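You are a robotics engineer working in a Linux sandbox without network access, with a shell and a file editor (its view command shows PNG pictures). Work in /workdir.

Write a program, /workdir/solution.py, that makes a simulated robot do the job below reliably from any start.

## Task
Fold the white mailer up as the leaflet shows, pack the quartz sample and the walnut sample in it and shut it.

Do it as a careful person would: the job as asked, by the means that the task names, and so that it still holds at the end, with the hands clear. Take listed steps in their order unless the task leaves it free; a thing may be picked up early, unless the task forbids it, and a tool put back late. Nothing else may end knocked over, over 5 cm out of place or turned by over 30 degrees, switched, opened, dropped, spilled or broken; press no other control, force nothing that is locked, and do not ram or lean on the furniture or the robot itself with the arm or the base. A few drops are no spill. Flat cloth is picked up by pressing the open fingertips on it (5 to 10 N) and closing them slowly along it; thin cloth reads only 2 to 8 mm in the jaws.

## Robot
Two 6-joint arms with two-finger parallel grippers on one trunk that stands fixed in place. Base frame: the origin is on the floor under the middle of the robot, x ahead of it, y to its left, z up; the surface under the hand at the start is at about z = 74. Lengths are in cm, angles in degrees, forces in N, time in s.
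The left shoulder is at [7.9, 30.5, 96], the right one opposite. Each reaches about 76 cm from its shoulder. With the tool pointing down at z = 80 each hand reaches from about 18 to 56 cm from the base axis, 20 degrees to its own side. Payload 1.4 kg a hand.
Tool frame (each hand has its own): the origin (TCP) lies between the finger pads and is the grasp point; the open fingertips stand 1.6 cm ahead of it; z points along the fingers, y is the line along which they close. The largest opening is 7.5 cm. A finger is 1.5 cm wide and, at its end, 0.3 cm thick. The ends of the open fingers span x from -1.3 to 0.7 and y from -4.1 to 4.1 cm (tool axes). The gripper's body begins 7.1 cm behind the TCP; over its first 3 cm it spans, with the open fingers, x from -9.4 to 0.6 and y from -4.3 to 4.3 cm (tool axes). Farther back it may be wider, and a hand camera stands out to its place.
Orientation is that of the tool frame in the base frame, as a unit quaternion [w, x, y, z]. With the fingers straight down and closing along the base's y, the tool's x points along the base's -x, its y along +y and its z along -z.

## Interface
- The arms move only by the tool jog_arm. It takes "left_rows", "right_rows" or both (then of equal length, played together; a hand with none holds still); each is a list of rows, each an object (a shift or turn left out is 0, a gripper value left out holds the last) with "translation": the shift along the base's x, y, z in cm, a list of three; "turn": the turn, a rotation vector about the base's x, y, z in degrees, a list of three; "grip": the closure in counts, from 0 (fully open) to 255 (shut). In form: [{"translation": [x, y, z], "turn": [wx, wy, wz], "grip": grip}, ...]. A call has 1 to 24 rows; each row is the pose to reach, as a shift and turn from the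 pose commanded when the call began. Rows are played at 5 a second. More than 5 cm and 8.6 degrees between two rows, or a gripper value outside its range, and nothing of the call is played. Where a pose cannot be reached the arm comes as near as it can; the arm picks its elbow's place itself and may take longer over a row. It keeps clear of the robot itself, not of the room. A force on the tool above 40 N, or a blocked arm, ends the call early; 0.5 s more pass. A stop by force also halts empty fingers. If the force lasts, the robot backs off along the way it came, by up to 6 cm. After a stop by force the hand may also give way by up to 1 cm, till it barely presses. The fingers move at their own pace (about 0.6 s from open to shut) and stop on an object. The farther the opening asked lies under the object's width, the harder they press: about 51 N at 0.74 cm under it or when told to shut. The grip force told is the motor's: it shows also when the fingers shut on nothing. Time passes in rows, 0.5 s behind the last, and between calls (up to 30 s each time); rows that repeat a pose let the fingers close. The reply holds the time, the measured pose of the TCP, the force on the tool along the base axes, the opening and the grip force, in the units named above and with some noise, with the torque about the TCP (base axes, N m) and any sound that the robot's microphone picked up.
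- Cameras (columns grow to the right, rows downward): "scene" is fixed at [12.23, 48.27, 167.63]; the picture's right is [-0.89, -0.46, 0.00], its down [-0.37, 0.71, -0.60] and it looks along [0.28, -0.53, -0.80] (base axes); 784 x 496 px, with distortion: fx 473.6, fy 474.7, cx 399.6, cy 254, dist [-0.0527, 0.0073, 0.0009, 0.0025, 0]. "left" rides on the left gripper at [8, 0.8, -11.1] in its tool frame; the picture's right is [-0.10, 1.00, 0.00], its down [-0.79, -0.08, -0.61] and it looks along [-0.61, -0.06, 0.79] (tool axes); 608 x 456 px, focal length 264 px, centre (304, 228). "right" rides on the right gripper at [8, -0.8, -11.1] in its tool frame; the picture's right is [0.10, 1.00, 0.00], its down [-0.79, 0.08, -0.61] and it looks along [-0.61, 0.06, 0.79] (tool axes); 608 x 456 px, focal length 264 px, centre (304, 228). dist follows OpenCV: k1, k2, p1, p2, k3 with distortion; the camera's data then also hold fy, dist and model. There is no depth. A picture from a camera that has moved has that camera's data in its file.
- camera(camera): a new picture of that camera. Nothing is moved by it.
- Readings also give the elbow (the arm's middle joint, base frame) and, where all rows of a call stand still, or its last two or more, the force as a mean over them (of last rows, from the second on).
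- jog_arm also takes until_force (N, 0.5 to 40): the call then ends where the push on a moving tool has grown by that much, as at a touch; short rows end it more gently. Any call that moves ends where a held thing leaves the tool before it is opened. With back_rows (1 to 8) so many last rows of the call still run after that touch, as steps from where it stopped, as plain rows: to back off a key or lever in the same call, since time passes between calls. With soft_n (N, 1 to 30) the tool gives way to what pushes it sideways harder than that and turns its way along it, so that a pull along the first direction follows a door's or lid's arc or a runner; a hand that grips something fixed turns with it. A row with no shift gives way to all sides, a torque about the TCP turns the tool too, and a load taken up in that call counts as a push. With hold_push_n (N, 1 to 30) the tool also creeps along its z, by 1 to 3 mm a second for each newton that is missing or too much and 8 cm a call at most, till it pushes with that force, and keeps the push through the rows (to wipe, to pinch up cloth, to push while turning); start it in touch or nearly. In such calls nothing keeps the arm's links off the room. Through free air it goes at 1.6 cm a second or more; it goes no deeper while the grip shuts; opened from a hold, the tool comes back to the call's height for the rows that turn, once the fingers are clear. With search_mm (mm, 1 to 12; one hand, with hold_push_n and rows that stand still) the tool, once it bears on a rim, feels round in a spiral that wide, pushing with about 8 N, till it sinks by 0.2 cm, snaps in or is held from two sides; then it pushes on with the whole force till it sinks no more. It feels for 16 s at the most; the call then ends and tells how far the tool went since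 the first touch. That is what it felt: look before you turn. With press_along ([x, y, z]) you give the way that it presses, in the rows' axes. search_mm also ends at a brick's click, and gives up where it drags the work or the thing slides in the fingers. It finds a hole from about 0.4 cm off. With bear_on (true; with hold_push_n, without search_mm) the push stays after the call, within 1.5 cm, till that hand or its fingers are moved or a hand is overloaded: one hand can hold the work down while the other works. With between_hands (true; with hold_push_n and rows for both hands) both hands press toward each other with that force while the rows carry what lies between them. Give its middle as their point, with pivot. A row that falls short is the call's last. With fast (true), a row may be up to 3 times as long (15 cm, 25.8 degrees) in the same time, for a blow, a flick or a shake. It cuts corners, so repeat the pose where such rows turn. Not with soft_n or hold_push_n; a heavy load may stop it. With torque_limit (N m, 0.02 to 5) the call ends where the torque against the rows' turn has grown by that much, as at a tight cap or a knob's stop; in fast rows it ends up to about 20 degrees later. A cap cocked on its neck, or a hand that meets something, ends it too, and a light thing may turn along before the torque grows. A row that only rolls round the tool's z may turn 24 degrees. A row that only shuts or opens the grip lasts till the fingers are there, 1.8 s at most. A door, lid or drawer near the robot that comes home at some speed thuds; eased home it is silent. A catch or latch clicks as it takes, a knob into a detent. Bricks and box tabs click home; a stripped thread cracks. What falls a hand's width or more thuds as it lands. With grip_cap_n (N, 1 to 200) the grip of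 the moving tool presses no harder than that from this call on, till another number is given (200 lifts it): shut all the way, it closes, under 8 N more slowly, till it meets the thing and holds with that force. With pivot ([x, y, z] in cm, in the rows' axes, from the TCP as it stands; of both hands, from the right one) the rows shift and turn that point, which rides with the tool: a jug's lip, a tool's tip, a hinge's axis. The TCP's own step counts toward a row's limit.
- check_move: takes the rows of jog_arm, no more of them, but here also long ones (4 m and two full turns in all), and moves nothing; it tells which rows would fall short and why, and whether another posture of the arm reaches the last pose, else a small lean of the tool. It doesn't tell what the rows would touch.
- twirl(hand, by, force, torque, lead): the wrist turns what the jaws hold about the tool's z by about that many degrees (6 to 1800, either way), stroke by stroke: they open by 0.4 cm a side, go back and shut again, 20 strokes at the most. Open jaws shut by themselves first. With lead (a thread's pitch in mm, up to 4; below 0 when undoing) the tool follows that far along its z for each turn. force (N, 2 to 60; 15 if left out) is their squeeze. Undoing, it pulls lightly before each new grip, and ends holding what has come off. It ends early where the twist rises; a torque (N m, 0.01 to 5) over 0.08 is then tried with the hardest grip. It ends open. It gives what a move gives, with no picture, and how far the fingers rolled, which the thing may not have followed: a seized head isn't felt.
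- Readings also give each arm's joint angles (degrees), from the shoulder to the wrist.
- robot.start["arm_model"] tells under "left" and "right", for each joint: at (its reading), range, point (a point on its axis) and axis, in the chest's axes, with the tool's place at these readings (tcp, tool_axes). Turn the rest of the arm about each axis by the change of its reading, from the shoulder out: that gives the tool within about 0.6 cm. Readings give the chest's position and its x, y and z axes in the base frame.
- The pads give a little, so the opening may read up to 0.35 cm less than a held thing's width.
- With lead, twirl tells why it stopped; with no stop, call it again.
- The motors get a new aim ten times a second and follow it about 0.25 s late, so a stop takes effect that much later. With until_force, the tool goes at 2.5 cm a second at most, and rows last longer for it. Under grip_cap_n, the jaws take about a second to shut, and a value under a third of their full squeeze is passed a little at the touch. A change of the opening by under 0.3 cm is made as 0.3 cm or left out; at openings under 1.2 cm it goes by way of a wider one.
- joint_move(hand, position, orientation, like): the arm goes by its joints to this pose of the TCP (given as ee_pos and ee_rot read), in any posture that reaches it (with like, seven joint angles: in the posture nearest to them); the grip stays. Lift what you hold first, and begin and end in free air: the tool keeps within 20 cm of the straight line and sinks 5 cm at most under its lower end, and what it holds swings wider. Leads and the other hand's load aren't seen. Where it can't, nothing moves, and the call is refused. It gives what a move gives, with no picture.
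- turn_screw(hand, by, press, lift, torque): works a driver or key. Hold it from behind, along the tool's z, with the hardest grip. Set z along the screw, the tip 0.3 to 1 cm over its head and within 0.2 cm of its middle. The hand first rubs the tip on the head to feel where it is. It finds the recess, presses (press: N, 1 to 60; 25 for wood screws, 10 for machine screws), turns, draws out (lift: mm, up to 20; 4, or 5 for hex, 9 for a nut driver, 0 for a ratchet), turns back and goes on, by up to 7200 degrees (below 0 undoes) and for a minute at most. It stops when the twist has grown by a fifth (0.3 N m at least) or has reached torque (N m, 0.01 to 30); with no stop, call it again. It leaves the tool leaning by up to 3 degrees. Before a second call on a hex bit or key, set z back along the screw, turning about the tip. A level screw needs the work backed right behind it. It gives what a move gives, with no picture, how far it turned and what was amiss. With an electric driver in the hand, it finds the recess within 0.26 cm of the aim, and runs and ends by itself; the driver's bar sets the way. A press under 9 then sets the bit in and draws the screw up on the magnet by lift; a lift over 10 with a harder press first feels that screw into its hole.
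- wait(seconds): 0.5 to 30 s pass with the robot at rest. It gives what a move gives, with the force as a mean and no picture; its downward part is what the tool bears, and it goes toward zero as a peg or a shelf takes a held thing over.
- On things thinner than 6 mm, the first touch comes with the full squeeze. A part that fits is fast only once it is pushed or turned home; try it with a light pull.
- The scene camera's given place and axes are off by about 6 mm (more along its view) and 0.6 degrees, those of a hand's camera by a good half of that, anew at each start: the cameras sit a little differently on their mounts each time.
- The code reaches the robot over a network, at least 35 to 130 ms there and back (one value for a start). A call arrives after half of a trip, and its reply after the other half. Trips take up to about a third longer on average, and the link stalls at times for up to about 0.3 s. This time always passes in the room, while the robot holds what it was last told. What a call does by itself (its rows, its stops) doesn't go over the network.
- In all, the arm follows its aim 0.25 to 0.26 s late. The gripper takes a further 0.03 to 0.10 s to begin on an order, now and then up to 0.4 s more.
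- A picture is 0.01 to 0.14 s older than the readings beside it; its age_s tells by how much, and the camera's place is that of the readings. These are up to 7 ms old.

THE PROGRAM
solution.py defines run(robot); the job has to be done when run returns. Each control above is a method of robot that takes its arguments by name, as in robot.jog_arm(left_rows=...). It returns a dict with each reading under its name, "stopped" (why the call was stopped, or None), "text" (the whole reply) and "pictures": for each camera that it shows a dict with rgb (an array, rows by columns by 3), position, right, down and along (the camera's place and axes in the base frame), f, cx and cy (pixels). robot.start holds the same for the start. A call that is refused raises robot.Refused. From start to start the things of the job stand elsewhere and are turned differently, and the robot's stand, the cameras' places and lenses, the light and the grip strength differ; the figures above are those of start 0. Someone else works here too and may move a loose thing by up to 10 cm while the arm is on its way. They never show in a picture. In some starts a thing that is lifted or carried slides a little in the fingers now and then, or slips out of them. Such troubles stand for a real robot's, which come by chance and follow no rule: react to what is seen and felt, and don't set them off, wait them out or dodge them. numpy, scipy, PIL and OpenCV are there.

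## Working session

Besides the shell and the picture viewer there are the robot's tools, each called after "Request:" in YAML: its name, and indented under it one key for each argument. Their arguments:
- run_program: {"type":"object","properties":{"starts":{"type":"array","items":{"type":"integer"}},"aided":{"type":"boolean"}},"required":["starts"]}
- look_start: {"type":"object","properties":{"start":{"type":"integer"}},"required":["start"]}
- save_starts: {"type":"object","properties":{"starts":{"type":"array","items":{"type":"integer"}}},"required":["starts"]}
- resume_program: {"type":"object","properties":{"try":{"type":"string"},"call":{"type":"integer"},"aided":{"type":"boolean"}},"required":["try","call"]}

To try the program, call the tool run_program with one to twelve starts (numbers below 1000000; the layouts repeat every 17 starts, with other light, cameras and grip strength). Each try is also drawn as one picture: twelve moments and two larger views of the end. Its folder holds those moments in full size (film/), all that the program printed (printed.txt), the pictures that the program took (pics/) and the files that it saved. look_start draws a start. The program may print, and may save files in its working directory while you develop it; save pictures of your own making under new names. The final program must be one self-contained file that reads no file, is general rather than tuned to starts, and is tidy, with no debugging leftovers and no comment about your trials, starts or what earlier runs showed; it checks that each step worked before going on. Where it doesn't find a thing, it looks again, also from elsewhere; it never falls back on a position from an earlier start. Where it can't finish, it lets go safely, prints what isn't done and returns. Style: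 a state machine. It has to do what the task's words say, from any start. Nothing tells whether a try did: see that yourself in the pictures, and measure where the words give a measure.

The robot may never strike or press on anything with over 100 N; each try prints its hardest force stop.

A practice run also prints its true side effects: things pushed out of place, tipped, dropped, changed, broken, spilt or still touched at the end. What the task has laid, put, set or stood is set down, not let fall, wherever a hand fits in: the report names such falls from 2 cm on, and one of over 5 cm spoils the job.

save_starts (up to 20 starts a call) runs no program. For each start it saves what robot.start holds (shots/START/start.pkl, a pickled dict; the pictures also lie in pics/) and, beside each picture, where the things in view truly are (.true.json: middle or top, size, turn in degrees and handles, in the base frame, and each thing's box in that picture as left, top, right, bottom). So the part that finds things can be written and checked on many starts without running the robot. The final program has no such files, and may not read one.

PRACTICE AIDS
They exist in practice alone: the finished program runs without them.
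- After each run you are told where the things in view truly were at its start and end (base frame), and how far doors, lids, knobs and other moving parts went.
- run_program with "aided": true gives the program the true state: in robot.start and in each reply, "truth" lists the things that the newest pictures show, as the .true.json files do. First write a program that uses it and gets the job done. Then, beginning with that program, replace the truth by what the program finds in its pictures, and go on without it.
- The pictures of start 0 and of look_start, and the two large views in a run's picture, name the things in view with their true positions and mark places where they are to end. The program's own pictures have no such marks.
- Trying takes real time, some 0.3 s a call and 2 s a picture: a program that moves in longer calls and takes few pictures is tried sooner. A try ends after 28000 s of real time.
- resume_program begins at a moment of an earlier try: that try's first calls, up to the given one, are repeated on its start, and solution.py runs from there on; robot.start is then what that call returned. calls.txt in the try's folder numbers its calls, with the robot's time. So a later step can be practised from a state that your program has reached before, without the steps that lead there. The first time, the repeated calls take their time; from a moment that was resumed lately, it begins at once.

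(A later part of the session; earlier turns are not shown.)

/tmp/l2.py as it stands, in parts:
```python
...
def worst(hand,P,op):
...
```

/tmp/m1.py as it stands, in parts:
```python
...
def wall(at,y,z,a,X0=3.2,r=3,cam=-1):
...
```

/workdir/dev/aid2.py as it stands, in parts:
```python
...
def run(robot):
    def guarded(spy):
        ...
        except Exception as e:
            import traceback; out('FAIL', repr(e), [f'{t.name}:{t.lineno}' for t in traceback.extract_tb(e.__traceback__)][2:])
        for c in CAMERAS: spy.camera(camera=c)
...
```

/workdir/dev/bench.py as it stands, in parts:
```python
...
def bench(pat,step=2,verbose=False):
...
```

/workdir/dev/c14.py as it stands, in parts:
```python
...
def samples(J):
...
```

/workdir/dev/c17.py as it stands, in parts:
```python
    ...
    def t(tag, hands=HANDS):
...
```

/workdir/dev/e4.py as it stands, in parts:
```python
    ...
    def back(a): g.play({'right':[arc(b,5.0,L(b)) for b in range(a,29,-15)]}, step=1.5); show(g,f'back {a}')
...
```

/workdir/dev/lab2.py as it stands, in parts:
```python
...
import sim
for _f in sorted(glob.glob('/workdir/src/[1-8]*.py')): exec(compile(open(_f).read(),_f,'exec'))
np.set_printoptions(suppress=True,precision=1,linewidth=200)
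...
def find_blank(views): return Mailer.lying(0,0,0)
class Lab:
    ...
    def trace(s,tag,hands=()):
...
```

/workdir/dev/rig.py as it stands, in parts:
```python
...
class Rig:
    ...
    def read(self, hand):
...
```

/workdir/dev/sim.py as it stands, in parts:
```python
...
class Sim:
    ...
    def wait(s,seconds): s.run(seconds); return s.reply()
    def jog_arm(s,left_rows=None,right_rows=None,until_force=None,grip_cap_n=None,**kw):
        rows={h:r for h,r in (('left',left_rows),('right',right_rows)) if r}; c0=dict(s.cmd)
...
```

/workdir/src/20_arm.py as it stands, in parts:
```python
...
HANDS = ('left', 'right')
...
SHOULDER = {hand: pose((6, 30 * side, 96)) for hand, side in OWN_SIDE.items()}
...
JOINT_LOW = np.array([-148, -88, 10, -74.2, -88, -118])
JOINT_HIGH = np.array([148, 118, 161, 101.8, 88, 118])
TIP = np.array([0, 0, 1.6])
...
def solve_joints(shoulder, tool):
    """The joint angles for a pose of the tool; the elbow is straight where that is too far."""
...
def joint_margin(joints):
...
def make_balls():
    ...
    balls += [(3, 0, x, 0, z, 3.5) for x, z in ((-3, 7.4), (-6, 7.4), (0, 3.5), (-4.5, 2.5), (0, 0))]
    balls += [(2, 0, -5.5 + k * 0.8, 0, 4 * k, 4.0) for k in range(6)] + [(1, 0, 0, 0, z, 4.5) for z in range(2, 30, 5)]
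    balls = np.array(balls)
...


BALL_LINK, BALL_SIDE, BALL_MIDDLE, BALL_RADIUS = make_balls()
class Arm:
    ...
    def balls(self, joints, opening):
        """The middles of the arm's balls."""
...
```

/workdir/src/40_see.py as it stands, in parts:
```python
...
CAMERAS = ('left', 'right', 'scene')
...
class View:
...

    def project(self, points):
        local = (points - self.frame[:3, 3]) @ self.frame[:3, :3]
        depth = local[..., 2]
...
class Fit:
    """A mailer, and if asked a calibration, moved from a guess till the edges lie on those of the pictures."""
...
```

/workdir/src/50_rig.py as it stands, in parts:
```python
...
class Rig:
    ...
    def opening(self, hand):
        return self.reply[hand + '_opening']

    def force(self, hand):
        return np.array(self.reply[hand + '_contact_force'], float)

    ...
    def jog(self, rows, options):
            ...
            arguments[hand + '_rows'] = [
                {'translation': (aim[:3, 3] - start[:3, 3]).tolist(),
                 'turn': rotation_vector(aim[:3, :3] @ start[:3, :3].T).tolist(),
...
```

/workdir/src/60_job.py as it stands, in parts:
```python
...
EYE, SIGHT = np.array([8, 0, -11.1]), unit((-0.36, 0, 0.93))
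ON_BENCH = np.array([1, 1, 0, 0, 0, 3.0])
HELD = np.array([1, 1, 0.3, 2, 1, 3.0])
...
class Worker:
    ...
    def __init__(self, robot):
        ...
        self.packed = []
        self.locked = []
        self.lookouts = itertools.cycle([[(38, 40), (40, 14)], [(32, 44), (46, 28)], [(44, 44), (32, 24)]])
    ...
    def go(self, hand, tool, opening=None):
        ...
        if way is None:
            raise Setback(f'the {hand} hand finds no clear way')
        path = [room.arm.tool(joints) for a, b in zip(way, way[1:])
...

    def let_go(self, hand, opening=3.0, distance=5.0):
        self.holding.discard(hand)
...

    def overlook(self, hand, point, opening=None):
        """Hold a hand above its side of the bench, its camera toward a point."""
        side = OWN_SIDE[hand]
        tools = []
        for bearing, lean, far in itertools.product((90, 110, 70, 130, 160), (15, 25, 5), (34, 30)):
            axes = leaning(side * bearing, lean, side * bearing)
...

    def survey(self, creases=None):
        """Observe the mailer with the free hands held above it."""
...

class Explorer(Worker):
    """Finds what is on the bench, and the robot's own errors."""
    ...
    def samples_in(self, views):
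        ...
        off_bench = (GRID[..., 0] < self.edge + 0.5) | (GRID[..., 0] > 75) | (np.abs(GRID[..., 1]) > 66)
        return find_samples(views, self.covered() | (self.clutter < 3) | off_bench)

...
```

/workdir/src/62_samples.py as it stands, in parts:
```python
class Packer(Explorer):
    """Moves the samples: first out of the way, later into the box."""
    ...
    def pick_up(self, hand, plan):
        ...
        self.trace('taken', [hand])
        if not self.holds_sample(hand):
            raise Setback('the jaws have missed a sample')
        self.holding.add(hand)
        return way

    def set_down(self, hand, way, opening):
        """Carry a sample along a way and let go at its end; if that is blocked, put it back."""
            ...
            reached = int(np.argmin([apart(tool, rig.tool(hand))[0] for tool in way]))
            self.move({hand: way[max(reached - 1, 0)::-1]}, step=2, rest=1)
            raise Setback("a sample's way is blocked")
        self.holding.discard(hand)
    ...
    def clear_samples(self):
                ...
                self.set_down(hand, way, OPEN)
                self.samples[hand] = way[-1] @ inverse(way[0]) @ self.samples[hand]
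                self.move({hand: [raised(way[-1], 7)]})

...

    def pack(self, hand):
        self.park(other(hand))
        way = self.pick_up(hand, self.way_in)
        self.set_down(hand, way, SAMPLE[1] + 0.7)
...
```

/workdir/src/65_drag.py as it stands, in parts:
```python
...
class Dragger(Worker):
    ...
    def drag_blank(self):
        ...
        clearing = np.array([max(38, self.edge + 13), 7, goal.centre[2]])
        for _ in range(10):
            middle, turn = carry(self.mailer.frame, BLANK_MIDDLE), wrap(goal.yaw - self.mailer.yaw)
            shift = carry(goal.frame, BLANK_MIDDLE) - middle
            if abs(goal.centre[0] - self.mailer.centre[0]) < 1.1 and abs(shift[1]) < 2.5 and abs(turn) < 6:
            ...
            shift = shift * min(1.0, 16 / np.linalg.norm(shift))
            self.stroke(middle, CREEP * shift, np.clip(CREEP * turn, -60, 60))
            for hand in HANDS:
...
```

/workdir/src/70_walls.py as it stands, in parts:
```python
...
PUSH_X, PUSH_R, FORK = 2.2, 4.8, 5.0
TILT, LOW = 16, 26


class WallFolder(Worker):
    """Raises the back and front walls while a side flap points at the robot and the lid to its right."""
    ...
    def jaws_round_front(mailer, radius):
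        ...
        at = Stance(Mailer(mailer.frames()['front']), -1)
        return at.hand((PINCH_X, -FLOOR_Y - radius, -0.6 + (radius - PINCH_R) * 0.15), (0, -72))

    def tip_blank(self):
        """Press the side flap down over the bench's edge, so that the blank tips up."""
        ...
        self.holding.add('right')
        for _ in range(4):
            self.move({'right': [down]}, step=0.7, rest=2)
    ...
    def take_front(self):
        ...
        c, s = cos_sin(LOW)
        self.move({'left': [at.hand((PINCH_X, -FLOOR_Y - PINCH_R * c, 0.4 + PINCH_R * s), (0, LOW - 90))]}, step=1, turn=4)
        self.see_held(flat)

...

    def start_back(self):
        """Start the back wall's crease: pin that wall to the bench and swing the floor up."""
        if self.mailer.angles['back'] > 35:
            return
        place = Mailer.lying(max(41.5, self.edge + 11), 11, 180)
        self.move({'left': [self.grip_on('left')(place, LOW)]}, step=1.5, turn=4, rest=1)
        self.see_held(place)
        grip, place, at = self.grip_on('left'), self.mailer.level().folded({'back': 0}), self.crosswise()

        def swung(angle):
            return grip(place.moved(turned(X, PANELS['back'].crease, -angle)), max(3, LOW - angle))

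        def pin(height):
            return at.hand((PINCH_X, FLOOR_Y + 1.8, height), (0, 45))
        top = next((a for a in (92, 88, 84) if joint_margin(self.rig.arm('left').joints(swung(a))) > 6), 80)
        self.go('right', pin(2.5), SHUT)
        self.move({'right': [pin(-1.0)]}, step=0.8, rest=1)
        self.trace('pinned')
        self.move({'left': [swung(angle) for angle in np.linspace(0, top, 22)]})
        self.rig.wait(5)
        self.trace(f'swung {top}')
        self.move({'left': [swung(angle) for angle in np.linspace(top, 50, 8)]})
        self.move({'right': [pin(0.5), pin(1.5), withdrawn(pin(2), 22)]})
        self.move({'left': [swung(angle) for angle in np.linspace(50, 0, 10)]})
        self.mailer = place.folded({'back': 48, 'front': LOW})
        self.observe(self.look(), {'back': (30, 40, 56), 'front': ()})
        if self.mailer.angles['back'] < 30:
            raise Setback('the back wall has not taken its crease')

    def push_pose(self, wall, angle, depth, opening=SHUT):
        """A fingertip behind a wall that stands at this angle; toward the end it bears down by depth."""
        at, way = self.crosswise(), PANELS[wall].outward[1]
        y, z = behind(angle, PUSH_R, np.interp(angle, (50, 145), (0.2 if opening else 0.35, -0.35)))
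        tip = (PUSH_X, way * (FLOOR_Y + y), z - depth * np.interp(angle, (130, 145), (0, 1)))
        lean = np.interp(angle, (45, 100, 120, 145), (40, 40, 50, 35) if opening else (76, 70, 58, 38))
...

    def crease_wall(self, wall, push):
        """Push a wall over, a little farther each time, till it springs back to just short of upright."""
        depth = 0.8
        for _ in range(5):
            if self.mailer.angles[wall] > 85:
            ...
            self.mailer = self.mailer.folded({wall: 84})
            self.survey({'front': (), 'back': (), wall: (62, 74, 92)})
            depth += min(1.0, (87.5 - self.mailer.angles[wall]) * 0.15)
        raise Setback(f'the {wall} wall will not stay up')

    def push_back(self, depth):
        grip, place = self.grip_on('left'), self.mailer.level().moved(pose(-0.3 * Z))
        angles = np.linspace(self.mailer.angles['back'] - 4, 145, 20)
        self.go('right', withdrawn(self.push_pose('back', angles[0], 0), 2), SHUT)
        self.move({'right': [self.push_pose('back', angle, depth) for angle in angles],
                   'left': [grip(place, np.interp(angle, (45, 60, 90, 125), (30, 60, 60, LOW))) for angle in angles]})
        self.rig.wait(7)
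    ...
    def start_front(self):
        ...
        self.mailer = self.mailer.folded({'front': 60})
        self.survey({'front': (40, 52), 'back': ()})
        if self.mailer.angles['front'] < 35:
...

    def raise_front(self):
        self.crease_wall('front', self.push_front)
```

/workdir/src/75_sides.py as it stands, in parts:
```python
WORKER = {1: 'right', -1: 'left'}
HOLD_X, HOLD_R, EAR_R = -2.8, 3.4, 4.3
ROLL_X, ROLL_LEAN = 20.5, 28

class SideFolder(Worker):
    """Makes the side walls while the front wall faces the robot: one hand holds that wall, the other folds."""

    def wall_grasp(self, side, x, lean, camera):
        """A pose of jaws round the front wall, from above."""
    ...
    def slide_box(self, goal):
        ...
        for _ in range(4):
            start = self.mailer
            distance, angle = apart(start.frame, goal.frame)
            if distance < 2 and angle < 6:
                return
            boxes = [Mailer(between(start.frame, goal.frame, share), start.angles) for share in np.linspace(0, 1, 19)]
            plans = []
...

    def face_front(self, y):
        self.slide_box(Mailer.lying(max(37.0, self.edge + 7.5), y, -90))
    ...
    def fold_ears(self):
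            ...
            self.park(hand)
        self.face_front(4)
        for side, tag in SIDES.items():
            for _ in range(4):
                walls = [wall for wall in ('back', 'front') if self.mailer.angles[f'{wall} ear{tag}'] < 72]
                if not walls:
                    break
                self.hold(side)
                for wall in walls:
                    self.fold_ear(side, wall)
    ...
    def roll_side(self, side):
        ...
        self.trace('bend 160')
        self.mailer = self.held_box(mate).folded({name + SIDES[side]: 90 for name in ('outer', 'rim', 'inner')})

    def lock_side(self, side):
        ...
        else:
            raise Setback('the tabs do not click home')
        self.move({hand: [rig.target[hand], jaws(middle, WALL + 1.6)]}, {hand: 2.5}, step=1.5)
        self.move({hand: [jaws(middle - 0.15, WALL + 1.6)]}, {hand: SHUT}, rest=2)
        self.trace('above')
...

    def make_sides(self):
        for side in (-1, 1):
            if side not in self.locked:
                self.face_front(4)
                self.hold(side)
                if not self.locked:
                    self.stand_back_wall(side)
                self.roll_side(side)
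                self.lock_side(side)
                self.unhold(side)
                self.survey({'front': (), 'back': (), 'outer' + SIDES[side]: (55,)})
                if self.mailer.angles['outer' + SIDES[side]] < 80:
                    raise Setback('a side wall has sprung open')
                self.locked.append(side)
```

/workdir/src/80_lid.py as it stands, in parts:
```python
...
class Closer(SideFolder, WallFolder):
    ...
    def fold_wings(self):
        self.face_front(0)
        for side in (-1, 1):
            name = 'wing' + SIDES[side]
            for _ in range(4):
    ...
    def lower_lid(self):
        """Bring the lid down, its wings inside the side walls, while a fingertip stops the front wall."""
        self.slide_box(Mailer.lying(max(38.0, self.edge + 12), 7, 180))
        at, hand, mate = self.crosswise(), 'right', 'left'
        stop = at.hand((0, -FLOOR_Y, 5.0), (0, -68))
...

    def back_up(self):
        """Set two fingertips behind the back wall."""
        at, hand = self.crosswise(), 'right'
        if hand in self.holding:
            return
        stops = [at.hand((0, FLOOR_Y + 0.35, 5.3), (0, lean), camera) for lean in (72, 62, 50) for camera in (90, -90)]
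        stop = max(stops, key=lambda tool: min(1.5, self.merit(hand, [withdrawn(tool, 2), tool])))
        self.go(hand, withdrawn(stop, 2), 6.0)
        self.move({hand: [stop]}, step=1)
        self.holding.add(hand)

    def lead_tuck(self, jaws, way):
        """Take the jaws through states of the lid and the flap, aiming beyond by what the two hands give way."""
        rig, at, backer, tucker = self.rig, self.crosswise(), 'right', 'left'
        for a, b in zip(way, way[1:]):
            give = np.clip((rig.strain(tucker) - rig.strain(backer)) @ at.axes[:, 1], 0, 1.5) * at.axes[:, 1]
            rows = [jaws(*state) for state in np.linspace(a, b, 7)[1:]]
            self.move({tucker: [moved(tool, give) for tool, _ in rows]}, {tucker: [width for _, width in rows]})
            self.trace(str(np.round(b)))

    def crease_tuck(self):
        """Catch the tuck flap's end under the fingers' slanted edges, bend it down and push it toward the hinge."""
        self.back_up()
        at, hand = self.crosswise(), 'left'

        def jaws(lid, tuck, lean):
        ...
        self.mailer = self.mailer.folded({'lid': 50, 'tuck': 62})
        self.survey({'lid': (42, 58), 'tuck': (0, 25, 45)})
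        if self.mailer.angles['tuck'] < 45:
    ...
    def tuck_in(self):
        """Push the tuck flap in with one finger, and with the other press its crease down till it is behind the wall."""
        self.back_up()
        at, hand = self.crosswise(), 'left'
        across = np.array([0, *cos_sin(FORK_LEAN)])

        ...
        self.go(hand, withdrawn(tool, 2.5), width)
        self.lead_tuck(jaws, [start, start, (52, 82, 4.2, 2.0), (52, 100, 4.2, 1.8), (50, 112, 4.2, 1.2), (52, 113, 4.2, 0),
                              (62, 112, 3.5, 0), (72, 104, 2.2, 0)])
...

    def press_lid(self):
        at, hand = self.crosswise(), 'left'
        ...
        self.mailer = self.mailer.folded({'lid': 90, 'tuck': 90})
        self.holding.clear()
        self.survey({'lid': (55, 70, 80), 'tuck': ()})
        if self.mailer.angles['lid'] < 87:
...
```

View /workdir/pics/a.png

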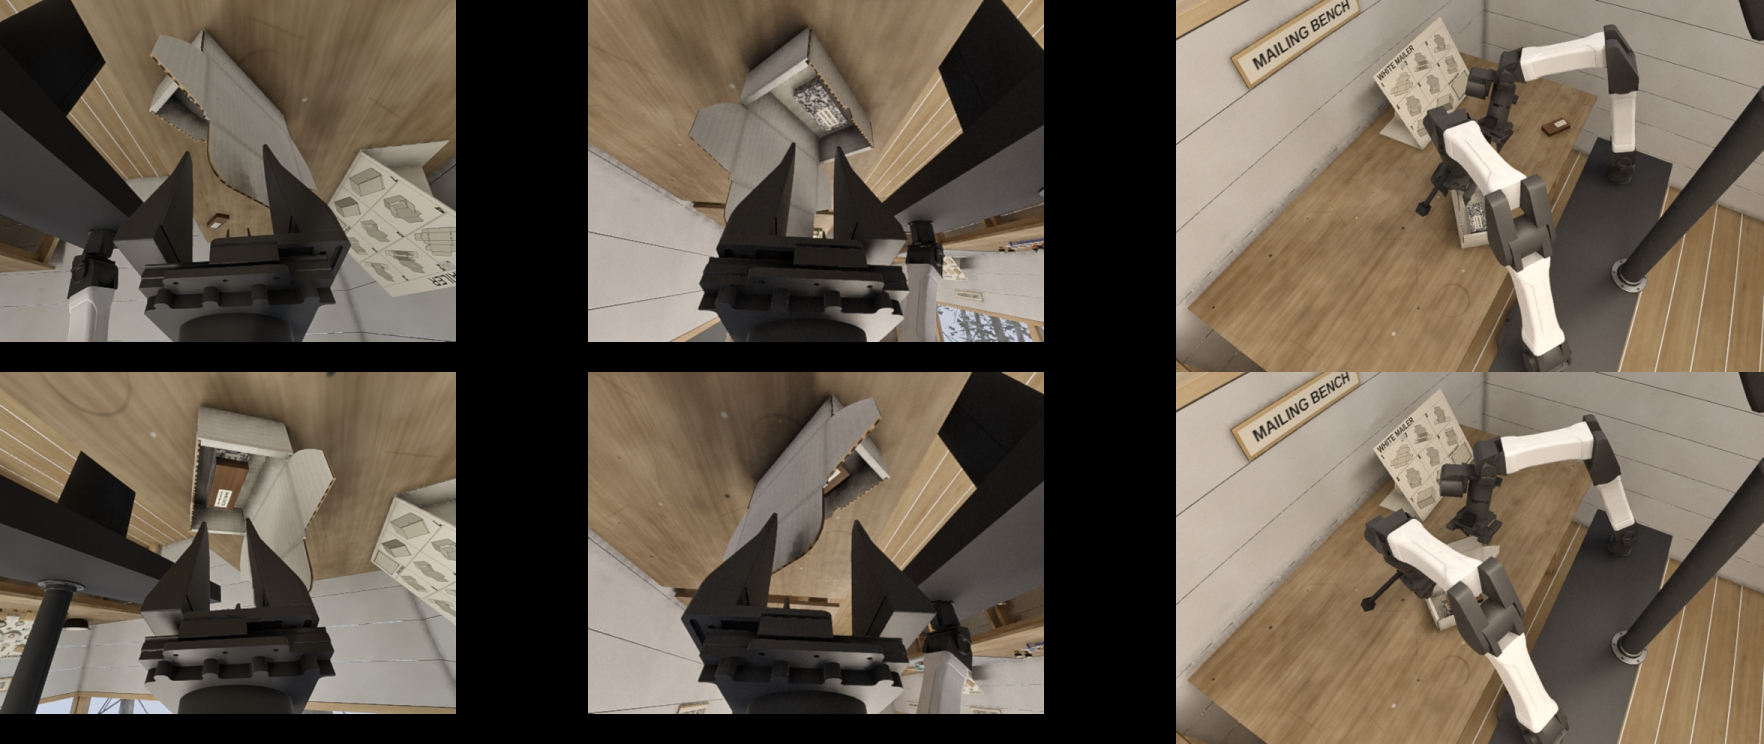

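```bash
cd /workdir; cp -r src /tmp/src_051; python - <<'E'
def sub(f, *pairs):
    s=open('src/'+f).read()
    for a,b in zip(pairs[::2],pairs[1::2]):
        assert s.count(a)==1,(f,s.count(a),a)
        s=s.replace(a,b)
    open('src/'+f,'w').write(s)
def between(f,a,b):
    s=open('src/'+f).read(); i=s.index(a); return s[i:s.index(b,i)] if b else s[i:]

sub('60_job.py', between('60_job.py','    def survey(self','class Explorer'), '''    def survey(self, creases=None, hands=HANDS):
        """Observe the mailer with the free hands held above it."""
        for hand in hands:
            if hand not in self.holding:
                self.overlook(hand, self.mailer.centre + 3 * Z)
        self.observe(self.look(), creases)

    def observe(self, views, creases=None, guesses=None):
        """Fit the mailer to pictures, and search round its place if it is not there.

        creases names those that may have changed, singly or in groups, each with the angles that are worth a try."""
        creases = {(names,) if names in PANELS else names: angles for names, angles in (creases or {}).items()}
        spread = {name: 8.0 if name in sum(creases, ()) else 1.0 * (abs(angle) > 5)
                  for name, angle in self.mailer.angles.items()}

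        def best_of(mailers, **options):
            box = HELD if self.holding else ON_BENCH
            return max((Fit(views, mailer, self.rig.calibration, box, spread, **options) for mailer in mailers),
                       key=lambda fit: fit.score)

        def refined(mailers):
            fit = best_of(mailers)
            for names, angles in creases.items():
                angles = angles or fit.mailer.angles[names[0]] + np.array([-7, 7])
                fit = best_of([fit.mailer] + [fit.mailer.folded(dict.fromkeys(names, angle)) for angle in angles])
            return fit
        fit = refined(guesses or [self.mailer if self.holding else self.mailer.level()])
        for yaws in ((0,), (-40, -20, 20, 40)):
            if fit.share() < 0.5 and not self.holding:
                around = [self.mailer.level().moved(shifted((x, y, 0, 0, 0, yaw)))
                          for x, y, yaw in itertools.product(range(-10, 11, 4), range(-10, 11, 4), yaws)]
                fit = max(fit, refined([best_of(around, reaches=(30, 20, 12, 6)).mailer]), key=lambda fit: fit.score)
        self.fit = fit  # dev
        self.trace('seen')
        if fit.share() < 0.42:
            raise Setback('the mailer does not look as it should')
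        self.mailer = fit.mailer

    def confirm(self):
        """Make sure, just before touching it, that the mailer is still where it was."""
        before = self.mailer
        self.observe(self.look())
        if not self.lies_at(before, 1, 4):
            raise Setback('the mailer is no longer where it was')
        self.mailer = before

    def lies_at(self, place, distance, angle):
        return bool((np.array(apart(self.mailer.level().frame, place.level().frame)) < (distance, angle)).all())


''')

sub('65_drag.py', '''        for _ in range(10):
            middle, turn = carry(self.mailer.frame, BLANK_MIDDLE), wrap(goal.yaw - self.mailer.yaw)
''','''        for _ in range(12):
            for hand in HANDS:
                self.overlook(hand, carry(self.mailer.frame, BLANK_MIDDLE))
            views = self.look()
            self.observe(views, guesses=[self.mailer.level(), Mailer(find_blank(views).frame, self.mailer.angles)])
            middle, turn = carry(self.mailer.frame, BLANK_MIDDLE), wrap(goal.yaw - self.mailer.yaw)
''', between('65_drag.py','            self.stroke(middle, CREEP','        raise Setback'), '''            turn = np.clip(turn, -52, 52)
            self.stroke(middle, CREEP * shift, CREEP * turn)
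            self.mailer = Mailer(pose(shift) @ turned(Z, middle, turn) @ self.mailer.frame, self.mailer.angles)
''')

sub('70_walls.py','TILT, LOW = 16, 26\n','TILT, LOW, SWING = 16, 26, 96\nSKEW = turned(-Y, TIP, 11)\n',
'(radius - PINCH_R) * 0.15), (0, -72))','(radius - PINCH_R) * 0.15), (0, -72)) @ SKEW',
'''        self.move({'left': [at.hand((PINCH_X, -FLOOR_Y - PINCH_R * c, 0.4 + PINCH_R * s), (0, LOW - 90))]}, step=1, turn=4)
''','''        low = at.hand((PINCH_X, -FLOOR_Y - PINCH_R * c, 0.3 + PINCH_R * s), (0, LOW - 90)) @ SKEW
        self.move({'left': [low]}, step=1, turn=4)
''',
between('70_walls.py','    def start_back','    def push_pose'), '''    def start_back(self):
        """Slide the blank clear of the robot and start the back wall's crease."""
        place = Mailer.lying(max(41.5, self.edge + 8.5), 12, 182)
        self.move({'left': [self.grip_on('left')(place, LOW)]}, step=1.5, turn=4, rest=1)
        self.see_held(place)
        for _ in range(3):
            if self.mailer.angles['back'] < 40:
                self.swing_floor()
        if self.mailer.angles['back'] < 40:
            raise Setback('the back wall has not taken its crease')

    def swing_floor(self):
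        """Pin the back wall to the bench and swing the floor up about their crease."""
        grip, place, at = self.grip_on('left'), self.mailer.level().folded({'back': 0}), self.crosswise()

        def swung(angle):
            return grip(place.moved(turned(X, PANELS['back'].crease, -angle)), max(3, LOW - angle))

        def pin(height):
            return at.hand((PINCH_X, FLOOR_Y + 1.8, height), (0, 45))
        top = next((a for a in range(SWING, 80, -3) if joint_margin(self.rig.arm('left').joints(swung(a))) > 5), 80)
        self.go('right', pin(2.5 + self.mailer.angles['back'] / 20), SHUT)
        self.move({'right': [pin(-1.0)]}, step=0.8, rest=1)
        self.trace('pinned')
        self.move({'left': [swung(angle) for angle in np.linspace(0, top, 22)]})
        self.rig.wait(6)
        self.trace(f'swung {top}')
        self.move({'left': [swung(angle) for angle in np.linspace(top, 50, 8)]})
        self.move({'right': [pin(0.5), pin(1.5), withdrawn(pin(2), 22)]})
        self.move({'left': [swung(angle) for angle in np.linspace(50, 0, 10)]})
        self.mailer = place.folded({'back': 48, 'front': LOW})
        self.observe(self.look(), {'back': (0, 20, 30, 40, 56), 'front': ()})

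''',
'''        depth = 0.8
''','''        depth = 1.0
''',
'''wall: (62, 74, 92)})
''','''wall: (20, 35, 50, 62, 74, 92)})
            if self.mailer.angles[wall] < 50:
                break
''',
'np.interp(angle, (45, 60, 90, 125), (30, 60, 60, LOW))','np.interp(angle, (90, 125), (60, LOW))',
'''    def push_back(self, depth):
''','''    def push_back(self, depth):
        """Push the back wall over; the front wall's crease, bent meanwhile, keeps the floor down."""
''',
'''{'front': (40, 52), 'back': ()}''','''{'front': (0, 20, 40, 52), 'back': ()}''',
'''    def raise_front(self):
''','''    def raise_front(self):
        self.slide_box(Mailer.lying(max(41.5, self.edge + 8.5), 10.5, 182))
''', 'class WallFolder(Worker):','class WallFolder(Slider):')

slider=between('75_sides.py','    def wall_grasp','    def face_front')
sub('75_sides.py',slider,'','HOLD_X, HOLD_R, EAR_R = -2.8, 3.4, 4.3','HOLD_X, EAR_R = -2.8, 4.3','class SideFolder(Worker):','class SideFolder(Slider):')
slider=slider.replace('''            start = self.mailer
            distance, angle = apart(start.frame, goal.frame)
            if distance < 2 and angle < 6:
                return
''','''            if self.lies_at(goal, 3, 8):
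                return
            start = self.mailer
''').replace('range(4)','range(6)')
open('src/67_slide.py','w').write('''HOLD_R = 3.4


class Slider(Worker):
    """Moves the box about by its raised front wall."""

'''+slider+'\n')

sub('75_sides.py','''        self.face_front(4)
        for side, tag in SIDES.items():
            for _ in range(4):
                walls = [wall for wall in ('back', 'front') if self.mailer.angles[f'{wall} ear{tag}'] < 72]
                if not walls:
                    break
''','''        for side, tag in SIDES.items():
            for _ in range(4):
                walls = [wall for wall in ('back', 'front') if self.mailer.angles[f'{wall} ear{tag}'] < 72]
                if not walls:
                    break
                self.face_front(4)
''',
between('75_sides.py','    def make_sides',None), '''    def make_sides(self):
        for side in (-1, 1):
            outer = 'outer' + SIDES[side]
            if side in self.locked and self.mailer.angles[outer] > 80:
                continue
            self.locked.discard(side)
            self.face_front(4)
            self.hold(side)
            if self.mailer.angles[outer] > 80:
                jaws = [Stance(self.mailer, side).hand((9.3, 0, z), (0, -ROLL_LEAN), -90) for z in (WALL + 3, 1.5)]
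                self.go(WORKER[side], jaws[0], 4.0)
                self.move({WORKER[side]: jaws}, step=1)
            else:
                if not self.locked:
                    self.stand_back_wall(side)
                self.roll_side(side)
            self.lock_side(side)
            self.unhold(side)
            self.survey({'front': (), 'back': (), side_creases(side): (55,)})
            if self.mailer.angles[outer] < 80:
                raise Setback('a side wall has sprung open')
            self.mailer = self.mailer.folded(dict.fromkeys(side_creases(side), 90))


''',
'''.folded({name + SIDES[side]: 90 for name in ('outer', 'rim', 'inner')})''','''.folded(dict.fromkeys(side_creases(side), 90))''',
'''            raise Setback('the tabs do not click home')
''','''            raise Setback('the tabs do not click home')
        self.locked.add(side)
''',
'''class SideFolder''','''def side_creases(side):
    return tuple(name + SIDES[side] for name in ('outer', 'rim', 'inner'))


class SideFolder''')
sub('60_job.py','self.locked = []','self.locked = set()')

sub('80_lid.py','''        self.face_front(0)
        for side in (-1, 1):''','''        for side in (-1, 1):''','''                    break
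                self.hold(side)''','''                    break
                self.face_front(0)
                self.hold(side)''',
'''        self.slide_box(Mailer.lying(max(38.0, self.edge + 12), 7, 180))
        at, hand, mate''','''        if self.mailer.angles['lid'] > 40:
            return
        self.slide_box(Mailer.lying(max(38.0, self.edge + 10), 7, 180))
        at, hand, mate''',
between('80_lid.py','    def back_up','    def crease_tuck'), '''    def back_up(self):
        """Set two fingertips behind the back wall, unless they are there."""
        at, hand = self.crosswise(), 'right'
        stops = [at.hand((0, FLOOR_Y + 0.35, 5.3), (0, lean), camera) for lean in (72, 62, 50) for camera in (90, -90)]
        if min(apart(stop, self.rig.target[hand])[0] for stop in stops) > 1.2:
            stop = max(stops, key=lambda tool: min(1.5, self.merit(hand, [withdrawn(tool, 2), tool])))
            self.go(hand, withdrawn(stop, 2), 6.0)
            self.confirm()
            self.move({hand: [stop]}, step=1)

    def lead_tuck(self, jaws, way):
        """Take the jaws through states of the lid and the flap, aiming beyond by what the two hands give way."""
        rig, backward, backer, tucker = self.rig, self.crosswise().axes[:, 1], 'right', 'left'
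        before = rig.strain(backer)
        for a, b in zip(way, way[1:]):
            give = np.clip((rig.strain(tucker) - rig.strain(backer) + before) @ backward, 0, 1.5) * backward
            rows = [jaws(*state) for state in np.linspace(a, b, 7)[1:]]
            self.move({tucker: [moved(tool, give) for tool, _ in rows]}, {tucker: [width for _, width in rows]})
            self.trace(str(np.round(b)))

''',
'''toward the hinge."""
        self.back_up()''','''toward the hinge."""
        if self.mailer.angles['tuck'] > 45:
            return
        self.back_up()''',
'''{'lid': (42, 58), 'tuck': (0, 25, 45)})''','''{'lid': (42, 58), 'tuck': (0, 25, 45)}, [hand])''',
'''behind the wall."""
        self.back_up()''','''behind the wall."""
        if self.tucked():
            return
        self.back_up()''',
between('80_lid.py','        self.lead_tuck(jaws, [start, start, (52, 82','    def press_lid'), '''        self.lead_tuck(jaws, [start, start, (52, 82, 4.2, 2.0), (52, 100, 4.2, 1.8), (50, 110, 4.2, 1.2), (52, 110, 4.2, 0),
                              (60, 109, 3.7, 0), (68, 105, 3.2, 0.1)])
        away = moved(self.rig.target[hand], at.axes @ (across + (0, -2, 0.3)))
        self.move({hand: [*(between(self.rig.target[hand], away, share) for share in (0.2, 0.4, 0.6, 0.8, 1)), withdrawn(away, 2)]},
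                  {hand: self.rig.jaws[hand] + np.array([0.4, 0.8, 1.2, 1.6, 2, 2])})
        self.trace('let go')
        self.mailer = self.mailer.folded({'lid': 68, 'tuck': 98})
        self.survey({'lid': (44, 52, 60, 76, 88), 'tuck': (66, 85)}, [hand])
        if not self.tucked():
            raise Setback('the tuck flap is not behind the front wall')

    def tucked(self):
        """Whether the tuck flap's end is below the front wall's top, and not outside it."""
        _, y, z = self.on_lid('tuck', TUCK, self.mailer.angles['lid'], self.mailer.angles['tuck'])
        return z < WALL and y > -FLOOR_Y - 0.5

''',
'''        self.holding.clear()
''','')
E
cat > src/85_run.py <<'E'
# ------------------------------------------------------------------ the state machine

WALLS, TOP = ('back', 'front'), ('lid', 'tuck')
EARS, WINGS = (tuple(name for name in HINGES if kind in name) for kind in ('ear', 'wing'))
DOUBLE_WALLS = tuple(side_creases(side) for side in SIDES)
TRIES = 4

State = collections.namedtuple('State', 'purpose after_success after_setback creases')
STATES = {
    'explore': State('find the things on the bench', 'clear_samples', 'explore', ()),
    'clear_samples': State('move the samples aside', 'drag_blank', 'clear_samples', ()),
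    'drag_blank': State('slide the blank to the edge', 'take_front', 'drag_blank', WALLS),
    'take_front': State('take hold of the front wall', 'start_back', 'drag_blank', WALLS),
    'start_back': State('crease the back wall', 'raise_back', 'drag_blank', WALLS),
    'raise_back': State('raise the back wall', 'start_front', 'drag_blank', WALLS),
    'start_front': State('crease the front wall', 'raise_front', 'drag_blank', WALLS),
    'raise_front': State('raise the front wall', 'fold_ears', 'raise_front', WALLS),
    'fold_ears': State('fold the ears in', 'make_sides', 'fold_ears', WALLS + EARS),
    'make_sides': State('roll and lock the side walls', 'pack_samples', 'make_sides', WALLS + DOUBLE_WALLS),
    'pack_samples': State('pack the samples', 'fold_wings', 'pack_samples', ('lid',)),
    'fold_wings': State("fold the lid's wings in", 'lower_lid', 'fold_wings', ('lid',) + WINGS),
    'lower_lid': State('crease the lid', 'crease_tuck', 'lower_lid', TOP),
    'crease_tuck': State('crease the tuck flap', 'tuck_in', 'lower_lid', TOP),
    'tuck_in': State('tuck the flap in', 'press_lid', 'lower_lid', TOP),
    'press_lid': State('shut the lid', None, 'lower_lid', TOP),
}


class Job(Closer, Dragger, Packer):
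    """Works through the states; after a setback it lets go, takes stock and goes on from what it finds."""

    def release(self):
        """Set down what is carried, take the strain off both hands, open them and draw them back."""
        rig = self.rig
        for hand in HANDS:
            if self.holds_sample(hand):
                self.feel_down(hand)
            self.holding.discard(hand)
            rig.move({hand: [rig.tool(hand)]}, step=1, grip_cap_n=200)
            if rig.opening(hand) > 0.1:
                rig.move({}, {hand: min(OPEN, rig.opening(hand) + 2)}, rest=3)
        for hand in HANDS:
            if self.room(hand).clearance([rig.joints(hand)])[0] < 2:
                rig.move({hand: [withdrawn(rig.target[hand], 5)]}, step=1)

    def take_stock(self, state):
        """See anew where the mailer lies, and how far the creases that a state works on are folded."""
        self.release()
        if state != 'explore':
            self.survey(dict.fromkeys(STATES[state].creases, (0, 15, 30, 45, 60, 75, 90)))

    def stand_clear(self):
        for hand in HANDS:
            try:
                self.park(hand)
            except Setback:
                self.rig.move({hand: [withdrawn(self.rig.target[hand], 10)]})

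    def run(self, state='explore'):
        setbacks, upset = collections.Counter(), False
        while state and setbacks[state] < TRIES:
            try:
                if upset:
                    self.take_stock(state)
                self.trace('STATE ' + state)
                getattr(self, state)()
                state, upset = STATES[state].after_success, False
            except (Setback, self.rig.robot.Refused) as setback:
                print(f'Setback while trying to {STATES[state].purpose}: {setback}.')
                self.trace(f'SETBACK {setback}')
                setbacks[state] += 1
                if setbacks[state] < TRIES:
                    state, upset = STATES[state].after_setback, True
        if state:
            self.release()
            left = list(STATES.values())[list(STATES).index(state):]
            print('Not done: ' + '; '.join(step.purpose for step in left) + '.')
        else:
            print('Done: the mailer is folded, packed and shut.')
        self.stand_clear()


def run(robot):
    Job(robot).run()
E
sed -i '1i import collections' src/10_geo.py; cat src/67_slide.py | head -20
```

```text
HOLD_R = 3.4


class Slider(Worker):
    """Moves the box about by its raised front wall."""

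    def wall_grasp(self, side, x, lean, camera):
        """A pose of jaws round the front wall, from above."""
        angle = self.mailer.angles['front']
        y, z = behind(angle, HOLD_R + (len(self.packed) > 1), 0)
        return Stance(self.mailer, side).hand((x, -FLOOR_Y - y, z), (lean, angle - 90), camera)

    def pinch_wall(self, hand, tool):
        self.go(hand, raised(tool, 4.5), 3.5)
        self.confirm()
        self.move({hand: [tool]}, step=1.2)
        self.move({}, {hand: SHUT}, rest=3)
        if self.rig.opening(hand) < 0.1:
            raise Setback('the jaws have missed the front wall')
        self.holding.add(hand)
```

```bash
cd /workdir; cat runs/041*/out.txt | cut -c1-260 | tail -25; ls runs/041*; grep -l "held thing left" runs/*/out.txt
```

```text
      seen [38.1 -1.4 74.2] y-40.3 front=90 back=91 fe+=86 be+=85 o+=90 r+=90 i+=90 fe-=87 be-=89 o-=90 r-=90 i-=90 ['107/127', '138/193', '39/89']
[11 t=786] seen: [38.4, -1.2, 74.1] y-40.0 t0 r-=93 lid=2 r+=93 o-=90? i-=86 fe-=90? be-=90? i+=86 o+=90 front=90 fe+=90 be+=90? back=90
[13 t=794] plan 0.4 [0 0 -1] [-1 -0 0]: [38.4, -1.2, 74.1] y-40.0 t0 r-=93 r+=93 o-=90 i-=86 fe-=90? be-=90? i+=86 o+=90 front=90 fe+=90? be+=90? back=90 | l s[0.3 -0.1 -0.1] F[-2 1 0] o3.04 | r s[-0.1 0 0] F[0 -0 1] o3.04
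[16 t=801] taken: [38.4, -1.2, 74.1] y-40.0 t0 r-=93? r+=93 o-=90 i-=86? fe-=90? be-=90? i+=86 o+=90 front=90 fe+=90 be+=90? back=90? | l s[0 -0 0.1] F[-1 -1 2] o4.95
   ! 18 stopped in row 16 (left hand): the held thing left the tool; the commanded pose is now the measured one {'stopped in row 16 (left hand)': 'the held thing left the tool; the commanded pose is now the measured one'}
[19 t=811] over: [38.7, -16.9, 74.1] y-11.0 t0 r-=93 r+=93 o-=90 i-=87 fe-=90? be-=90? i+=86 o+=90 front=90 fe+=90? be+=90? back=91 | l s[0.1 0 -0.1] F[0 -0 1] o0.0
   ! 20 stopped in row 8 (left hand): the force on the tool passed its limit at 40 N (the readings are from after the stop); the commanded pose is now the measured one {'stops so far': '1, the hardest at 40 N', 'stopped in row 8 (left hand)': 'the force on the
FAIL Setback('a move was cut short') ['pack:1015', 'move:869']
calls.txt
film
film.png
log.pkl
out.txt
pics
printed.txt
solution.py
runs/033_start16/out.txt
runs/036_start16/out.txt
runs/041_start16/out.txt
runs/047_start16/out.txt
runs/051_start0/out.txt
```

```bash
cd /workdir; cat > dev/ed.py <<'E'
def sub(f, *pairs):
    s=open('/workdir/src/'+f).read()
    for a,b in zip(pairs[::2],pairs[1::2]):
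        assert s.count(a)==1,(f,s.count(a),a)
        s=s.replace(a,b)
    open('/workdir/src/'+f,'w').write(s)
def between(f,a,b):
    s=open('/workdir/src/'+f).read(); i=s.index(a); return s[i:s.index(b,i)] if b else s[i:]
E
git mv src/67_slide.py src/61_slide.py 2>/dev/null || mv src/67_slide.py src/61_slide.py
python - <<'E'
exec(open('/workdir/dev/ed.py').read())
sub('40_see.py','''    def project(self, points):
''','''    def without(self, outlines):
        """Mark as not clear what lies behind these outlines."""
        for outline in outlines:
            pixels, depth = self.project(outline)
            if (depth > 1).sum() > 2:
                hull = cv2.convexHull(pixels[depth > 1].round().astype(np.int32))
                cv2.polylines(cv2.fillConvexPoly(self.clear, hull, 0), [hull], True, 0, 5)
        return self

    def project(self, points):
''')
sub('60_job.py','''        return find_samples(views, self.covered() | (self.clutter < 3) | off_bench)''',
'''        views = [view.without(self.mailer.outlines().values()) for view in views]
        return find_samples(views, (self.clutter < 3) | off_bench)''',
'''    def overlook(self, hand, point, opening=None):
        """Hold a hand above its side of the bench, its camera toward a point."""
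        side = OWN_SIDE[hand]
        tools = []
        for bearing, lean, far in itertools.product((90, 110, 70, 130, 160), (15, 25, 5), (34, 30)):''',
'''    def overlook(self, hand, point, opening=None, bearings=BEARINGS[0]):
        """Hold a hand above its side of the bench, its camera toward a point."""
        side = OWN_SIDE[hand]
        tools = []
        for bearing, lean, far in itertools.product(bearings, (15, 25, 5), (34, 30)):''',
between('60_job.py','    def survey(self','    def observe'),'''    def survey(self, creases=None, hands=HANDS):
        """Observe the mailer with the free hands held above it, if need be from other sides."""
        for bearings in BEARINGS:
            for hand in hands:
                if hand not in self.holding:
                    self.overlook(hand, self.mailer.centre + 3 * Z, bearings=bearings)
            try:
                return self.observe(self.look(), creases)
            except Setback:
                if bearings is BEARINGS[-1]:
                    raise

''',
'''ON_BENCH = np''','''BEARINGS = ((90, 110, 70, 130, 160), (150, 170, 130), (55, 70, 40))
ON_BENCH = np''',
'''    def let_go(self''','''    def feel_down(self, hand):
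        """Lower a hand till it touches something; the height of its fingertips above the bench."""
        def height():
            return carry(self.rig.tool(hand), TIP)[2] - BENCH
        self.rig.move({hand: [raised(self.rig.tool(hand), -height())]}, step=0.4, until_force=9)
        return height()

    def let_go(self''')
sub('62_samples.py','class Packer(Explorer):','class Packer(Explorer, Slider):',
'''        if not self.holds_sample(hand):
            raise Setback('a sample has slipped from the jaws')
''','''        self.samples[hand] = rig.tool(hand) @ inverse(way[0]) @ self.samples[hand]
        self.samples[hand][2, 3] = BENCH + SAMPLE[2] / 2
        if not self.holds_sample(hand):
            raise Setback('a sample has slipped from the jaws')
''','''            self.move({hand: way[max(reached - 1, 0)::-1]}, step=2, rest=1)
''','''            self.samples[hand] = start
            self.move({hand: way[max(reached - 1, 0)::-1]}, step=2, rest=1)
''','''        rig = self.rig
        arrived = rig.move''','''        rig, start = self.rig, self.samples[hand]
        arrived = rig.move''','''@ inverse(way[0]) @ self.samples[hand]
        self.samples[hand][2''','''@ inverse(way[0]) @ start
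        self.samples[hand][2''',
'''                self.samples[hand] = way[-1] @ inverse(way[0]) @ self.samples[hand]
''','',
between('62_samples.py','    def pack(self',None),'''    def has_fallen_in(self, hand):
        """Brush a sample that has slipped near the box off the side wall, and feel whether it then lies inside."""
        def above(x):
            frames = [self.mailer.level().frame @ pose((x, -1, WALL + 1), rotation(Z * yaw)) for yaw in (0, 180)]
            return [grasp for frame in frames for grasp in self.sample_grasps(frame)]
        if apart(self.samples[hand], self.mailer.frame)[0] > 16:
            return False
        out = -OWN_SIDE[hand]
        sweep = max(zip(above(out * 16), above(out * 4)), key=lambda path: min(1.0, self.merit(hand, path)))
        self.go(hand, sweep[0], 3.0)
        self.move({hand: [sweep[1]]}, step=1)
        self.survey()
        self.go(hand, max(above(0), key=lambda tool: min(1.0, self.merit(hand, [tool, raised(tool, -5)]))), 3.0)
        start, height = self.rig.target[hand], self.feel_down(hand)
        self.move({hand: [start]}, step=1.5)
        self.trace(f'felt {height:.1f}')
        return height > CARD + SAMPLE[2] * (len(self.packed) + 0.4)

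    def pack_samples(self):
        for hand in HANDS:
            if hand in self.packed:
                continue
            self.slide_box(Mailer.lying(max(41, self.edge + 16), -3 * OWN_SIDE[hand], -90 + 38 * OWN_SIDE[hand]))
            self.park(other(hand))
            if not self.has_fallen_in(hand):
                self.park(other(hand))
                way = self.pick_up(hand, self.way_in)
                self.set_down(hand, way, SAMPLE[1] + 0.7)
                self.move({hand: [raised(way[-1], 1), way[-2], raised(way[-3], 1)]}, step=1.5)
            self.packed.append(hand)
            del self.samples[hand]
            self.survey()


''')
sub('62_samples.py','''            self.park(other(hand))
            if not self.has_fallen_in''','''            if not self.has_fallen_in''')
E
sed -i "s/self.locked = list(STATE\[\"locked\"\])/self.locked = set(STATE['locked'])/; s/s.locked = list(STATE\[\"locked\"\])/s.locked = set(STATE['locked'])/" dev/aid2.py; grep -c "set(STATE" dev/aid2.py
cat > dev/dry.py <<'E'
# kinematic dry run: perfect robot, observations = the program's own expectations
import sys,glob,time,traceback
for _f in sorted(glob.glob('/workdir/src/[1-8]*.py')): exec(compile(open(_f).read(),_f,'exec'))
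from scipy.spatial.transform import Rotation as Rot
class Bot:
    Refused=KeyError
    def __init__(s):
        s.T={h:pose((31,35*OWN_SIDE[h],96),np.diag([-1.,1,-1])) for h in HANDS}; s.o=dict.fromkeys(HANDS,7.5); s.n=0; s.rows=0; s.job=None; s.worst={}
        s.start=s.reply(); s.start['pictures']={c:{'rgb':np.full((9,9,3),99,'u1')} for c in CAMERAS}
    def reply(s):
        r={'stopped':None,'heard':'click, click'}
        for h in HANDS:
            q=Rot.from_matrix(s.T[h][:3,:3]).as_quat(); r[h+'_ee_pos']=s.T[h][:3,3].copy(); r[h+'_ee_rot']=q[[3,0,1,2]]; r[h+'_contact_force']=[0,0,s.n*8]
            r[h+'_opening']=max(s.o[h],4.96 if s.job and s.job.state in('clear_samples','pack_samples') and any(f.name in('pick_up','set_down') for f in traceback.extract_stack()) else .23)
        return r
    def wait(s,seconds): s.n+=1; return s.reply()
    def jog_arm(s,**k):
        s.n+=1; J=s.job; T0=dict(s.T); fn=[f.name for f in traceback.extract_stack() if f.filename[-8:] not in('dry.py',) and 'src' in f.filename and f.name not in('move','jog','<genexpr>','run')]
        key='/'.join(fn[-2:]); n=len(k.get('left_rows') or k['right_rows']); s.rows+=n; assert n<=24
        for i in range(n):
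            for h in HANDS:
                if h+'_rows' in k:
                    r=k[h+'_rows'][i]; new=pose(T0[h][:3,3]+r['translation'],rotation(r['turn'])@T0[h][:3,:3]); d=apart(new,s.T[h]); assert d[0]<=5 and d[1]<=8.6 and 0<=r['grip']<=255,(key,d,r)
                    s.T[h]=new; s.o[h]=7.5*(1-r['grip']/255)
            if i%2 and i<n-1: continue
            q={h:solve_joints(SHOULDER[h],s.T[h]) for h in HANDS}; B={h:J.rig.arm(h).balls(q[h],s.o[h]) for h in HANDS}
            w=s.worst.setdefault(key,{})
            def note(a,v): w[a]=min(w.get(a,99),v)
            note('arms',(np.linalg.norm(B['left'][:,None]-B['right'],axis=2)-BALL_RADIUS-BALL_RADIUS[:,None]).min())
            for h in HANDS:
                if h+'_rows' not in k: continue
                b=B[h]; m=np.minimum(q[h]-JOINT_LOW,JOINT_HIGH-q[h]); note(h[0]+'j%d'%(m.argmin()+1),m.min()/4)
                note(h[0]+'deck',(np.linalg.norm(np.maximum(np.maximum(ROBOT_DECK[0]-b,b-ROBOT_DECK[1]),0),axis=-1)-BALL_RADIUS).min())
                note(h[0]+'bench',np.where((b[:,0]>J.edge-BALL_RADIUS)&(BALL_SIDE==0),b[:,2]-BENCH-BALL_RADIUS,9).min()+.5)
                note(h[0]+'clutter',(map_value(J.clutter,b)-BALL_RADIUS).min()+2)
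                for f in J.samples.values():
                    if 'pick_up' not in fn and 'set_down' not in fn and fn[-1] not in ('clear_samples','pack_samples'): note(h[0]+'sample',(slab_distance(b,f,SAMPLE_OUTLINE,1.8)-BALL_RADIUS).min())
        return s.reply()
class Dry(Job):
    state=''; off=np.zeros(3)
    def trace(s,tag,hands=None):
        if tag.startswith('STATE'): s.state=tag[6:]
        if tag.startswith('SETBACK'): print('  ',s.state,[f'{t.name}:{t.lineno}' for t in traceback.extract_tb(sys.exc_info()[2])][1:]); raise RuntimeError(tag)
    def look(s): s.rig.robot.n+=3; s.rig.robot.pics=getattr(s.rig.robot,'pics',0)+3; return []
    def observe(s,views,creases=None,guesses=None):
        fn=[f.name for f in traceback.extract_stack()]
        if fn[-2]=='tip_blank': s.mailer=guesses[3]
        if 'crease_wall' in fn and fn[-2]=='survey': s.mailer=s.mailer.folded({n:86 for n in('front','back') if s.mailer.angles[n]==84})
    def samples_in(s,views): return list(s.samples.values()) if s.which is None else [s.samples[s.which]]
    def pick_up(s,hand,plan): s.which=hand; return Job.pick_up(s,hand,plan)
    def slide_box(s,goal):
        was=s.mailer; Job.slide_box(s,goal)
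        s.mailer=Mailer.lying(*(goal.centre[:2]+s.off[:2]),goal.yaw+s.off[2],s.mailer.angles) if s.mailer is not was else was
def dry(edge,box,samples,off=(0,0,0),limit=.8,first='clear_samples',leaflet=(57,-15)):
    global find_blank
    bot=Bot(); J=Dry(bot); bot.job=J; J.edge=edge; J.mailer=Mailer.lying(*box); J.off=np.array(off,float); J.rig.look=lambda c:None
    find_blank=lambda v:J.mailer
    J.clutter=distance_map((GRID[...,0]>leaflet[0])&(GRID[...,1]<leaflet[1])&(GRID[...,1]>leaflet[1]-32))
    J.samples={h:pose((x,y,74.9),rotation(Z*a)) for h,(x,y,a) in zip(HANDS,samples)}; t=time.time()
    try: J.run(first)
    except RuntimeError as e: print('   STOP',e)
    print(f'edge {edge} off {off}: calls {bot.n} pics {bot.pics} rows {bot.rows} cpu {time.time()-t:.0f}', '; '.join(k+' '+','.join(f'{a}={v:.1f}' for a,v in w.items() if v<limit) for k,w in bot.worst.items() if min(w.values())<limit))
    return J
E
cat > /tmp/a.py <<'E'
exec(open('/workdir/dev/dry.py').read())
for e in (18.3,23.3,28.4,33.4): dry(e,(48.6,-5,-39),((49,20,56),(40,-45,60)))
E
time python /tmp/a.py
```

```text
1
Done: the mailer is folded, packed and shut.
edge 18.3 off (0, 0, 0): calls 556 pics 159 rows 3578 cpu 21 tip_blank/go lsample=-1.2,rdeck=0.6; take_front/tip_blank rdeck=0.6; take_front ldeck=0.7,lbench=0.7,lsample=-1.6,rdeck=0.6; pack_samples/set_down ldeck=0.2
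Done: the mailer is folded, packed and shut.
edge 23.3 off (0, 0, 0): calls 557 pics 159 rows 3565 cpu 22 tip_blank/go lsample=-0.4; take_front lsample=-0.3
Done: the mailer is folded, packed and shut.
edge 28.4 off (0, 0, 0): calls 544 pics 156 rows 3429 cpu 21 slide_box/let_go lj6=0.8
Setback while trying to pack the samples: the right hand finds no clear way.
   pack_samples ['pack_samples:124', 'survey:147', 'overlook:137', 'go:89']
   STOP SETBACK the right hand finds no clear way
edge 33.4 off (0, 0, 0): calls 388 pics 105 rows 2521 cpu 19 fold_ear/go rclutter=-1.5; fold_ears/fold_ear rclutter=-1.5
real	1m24.078s
user	1m22.572s
sys	0m0.796s
```

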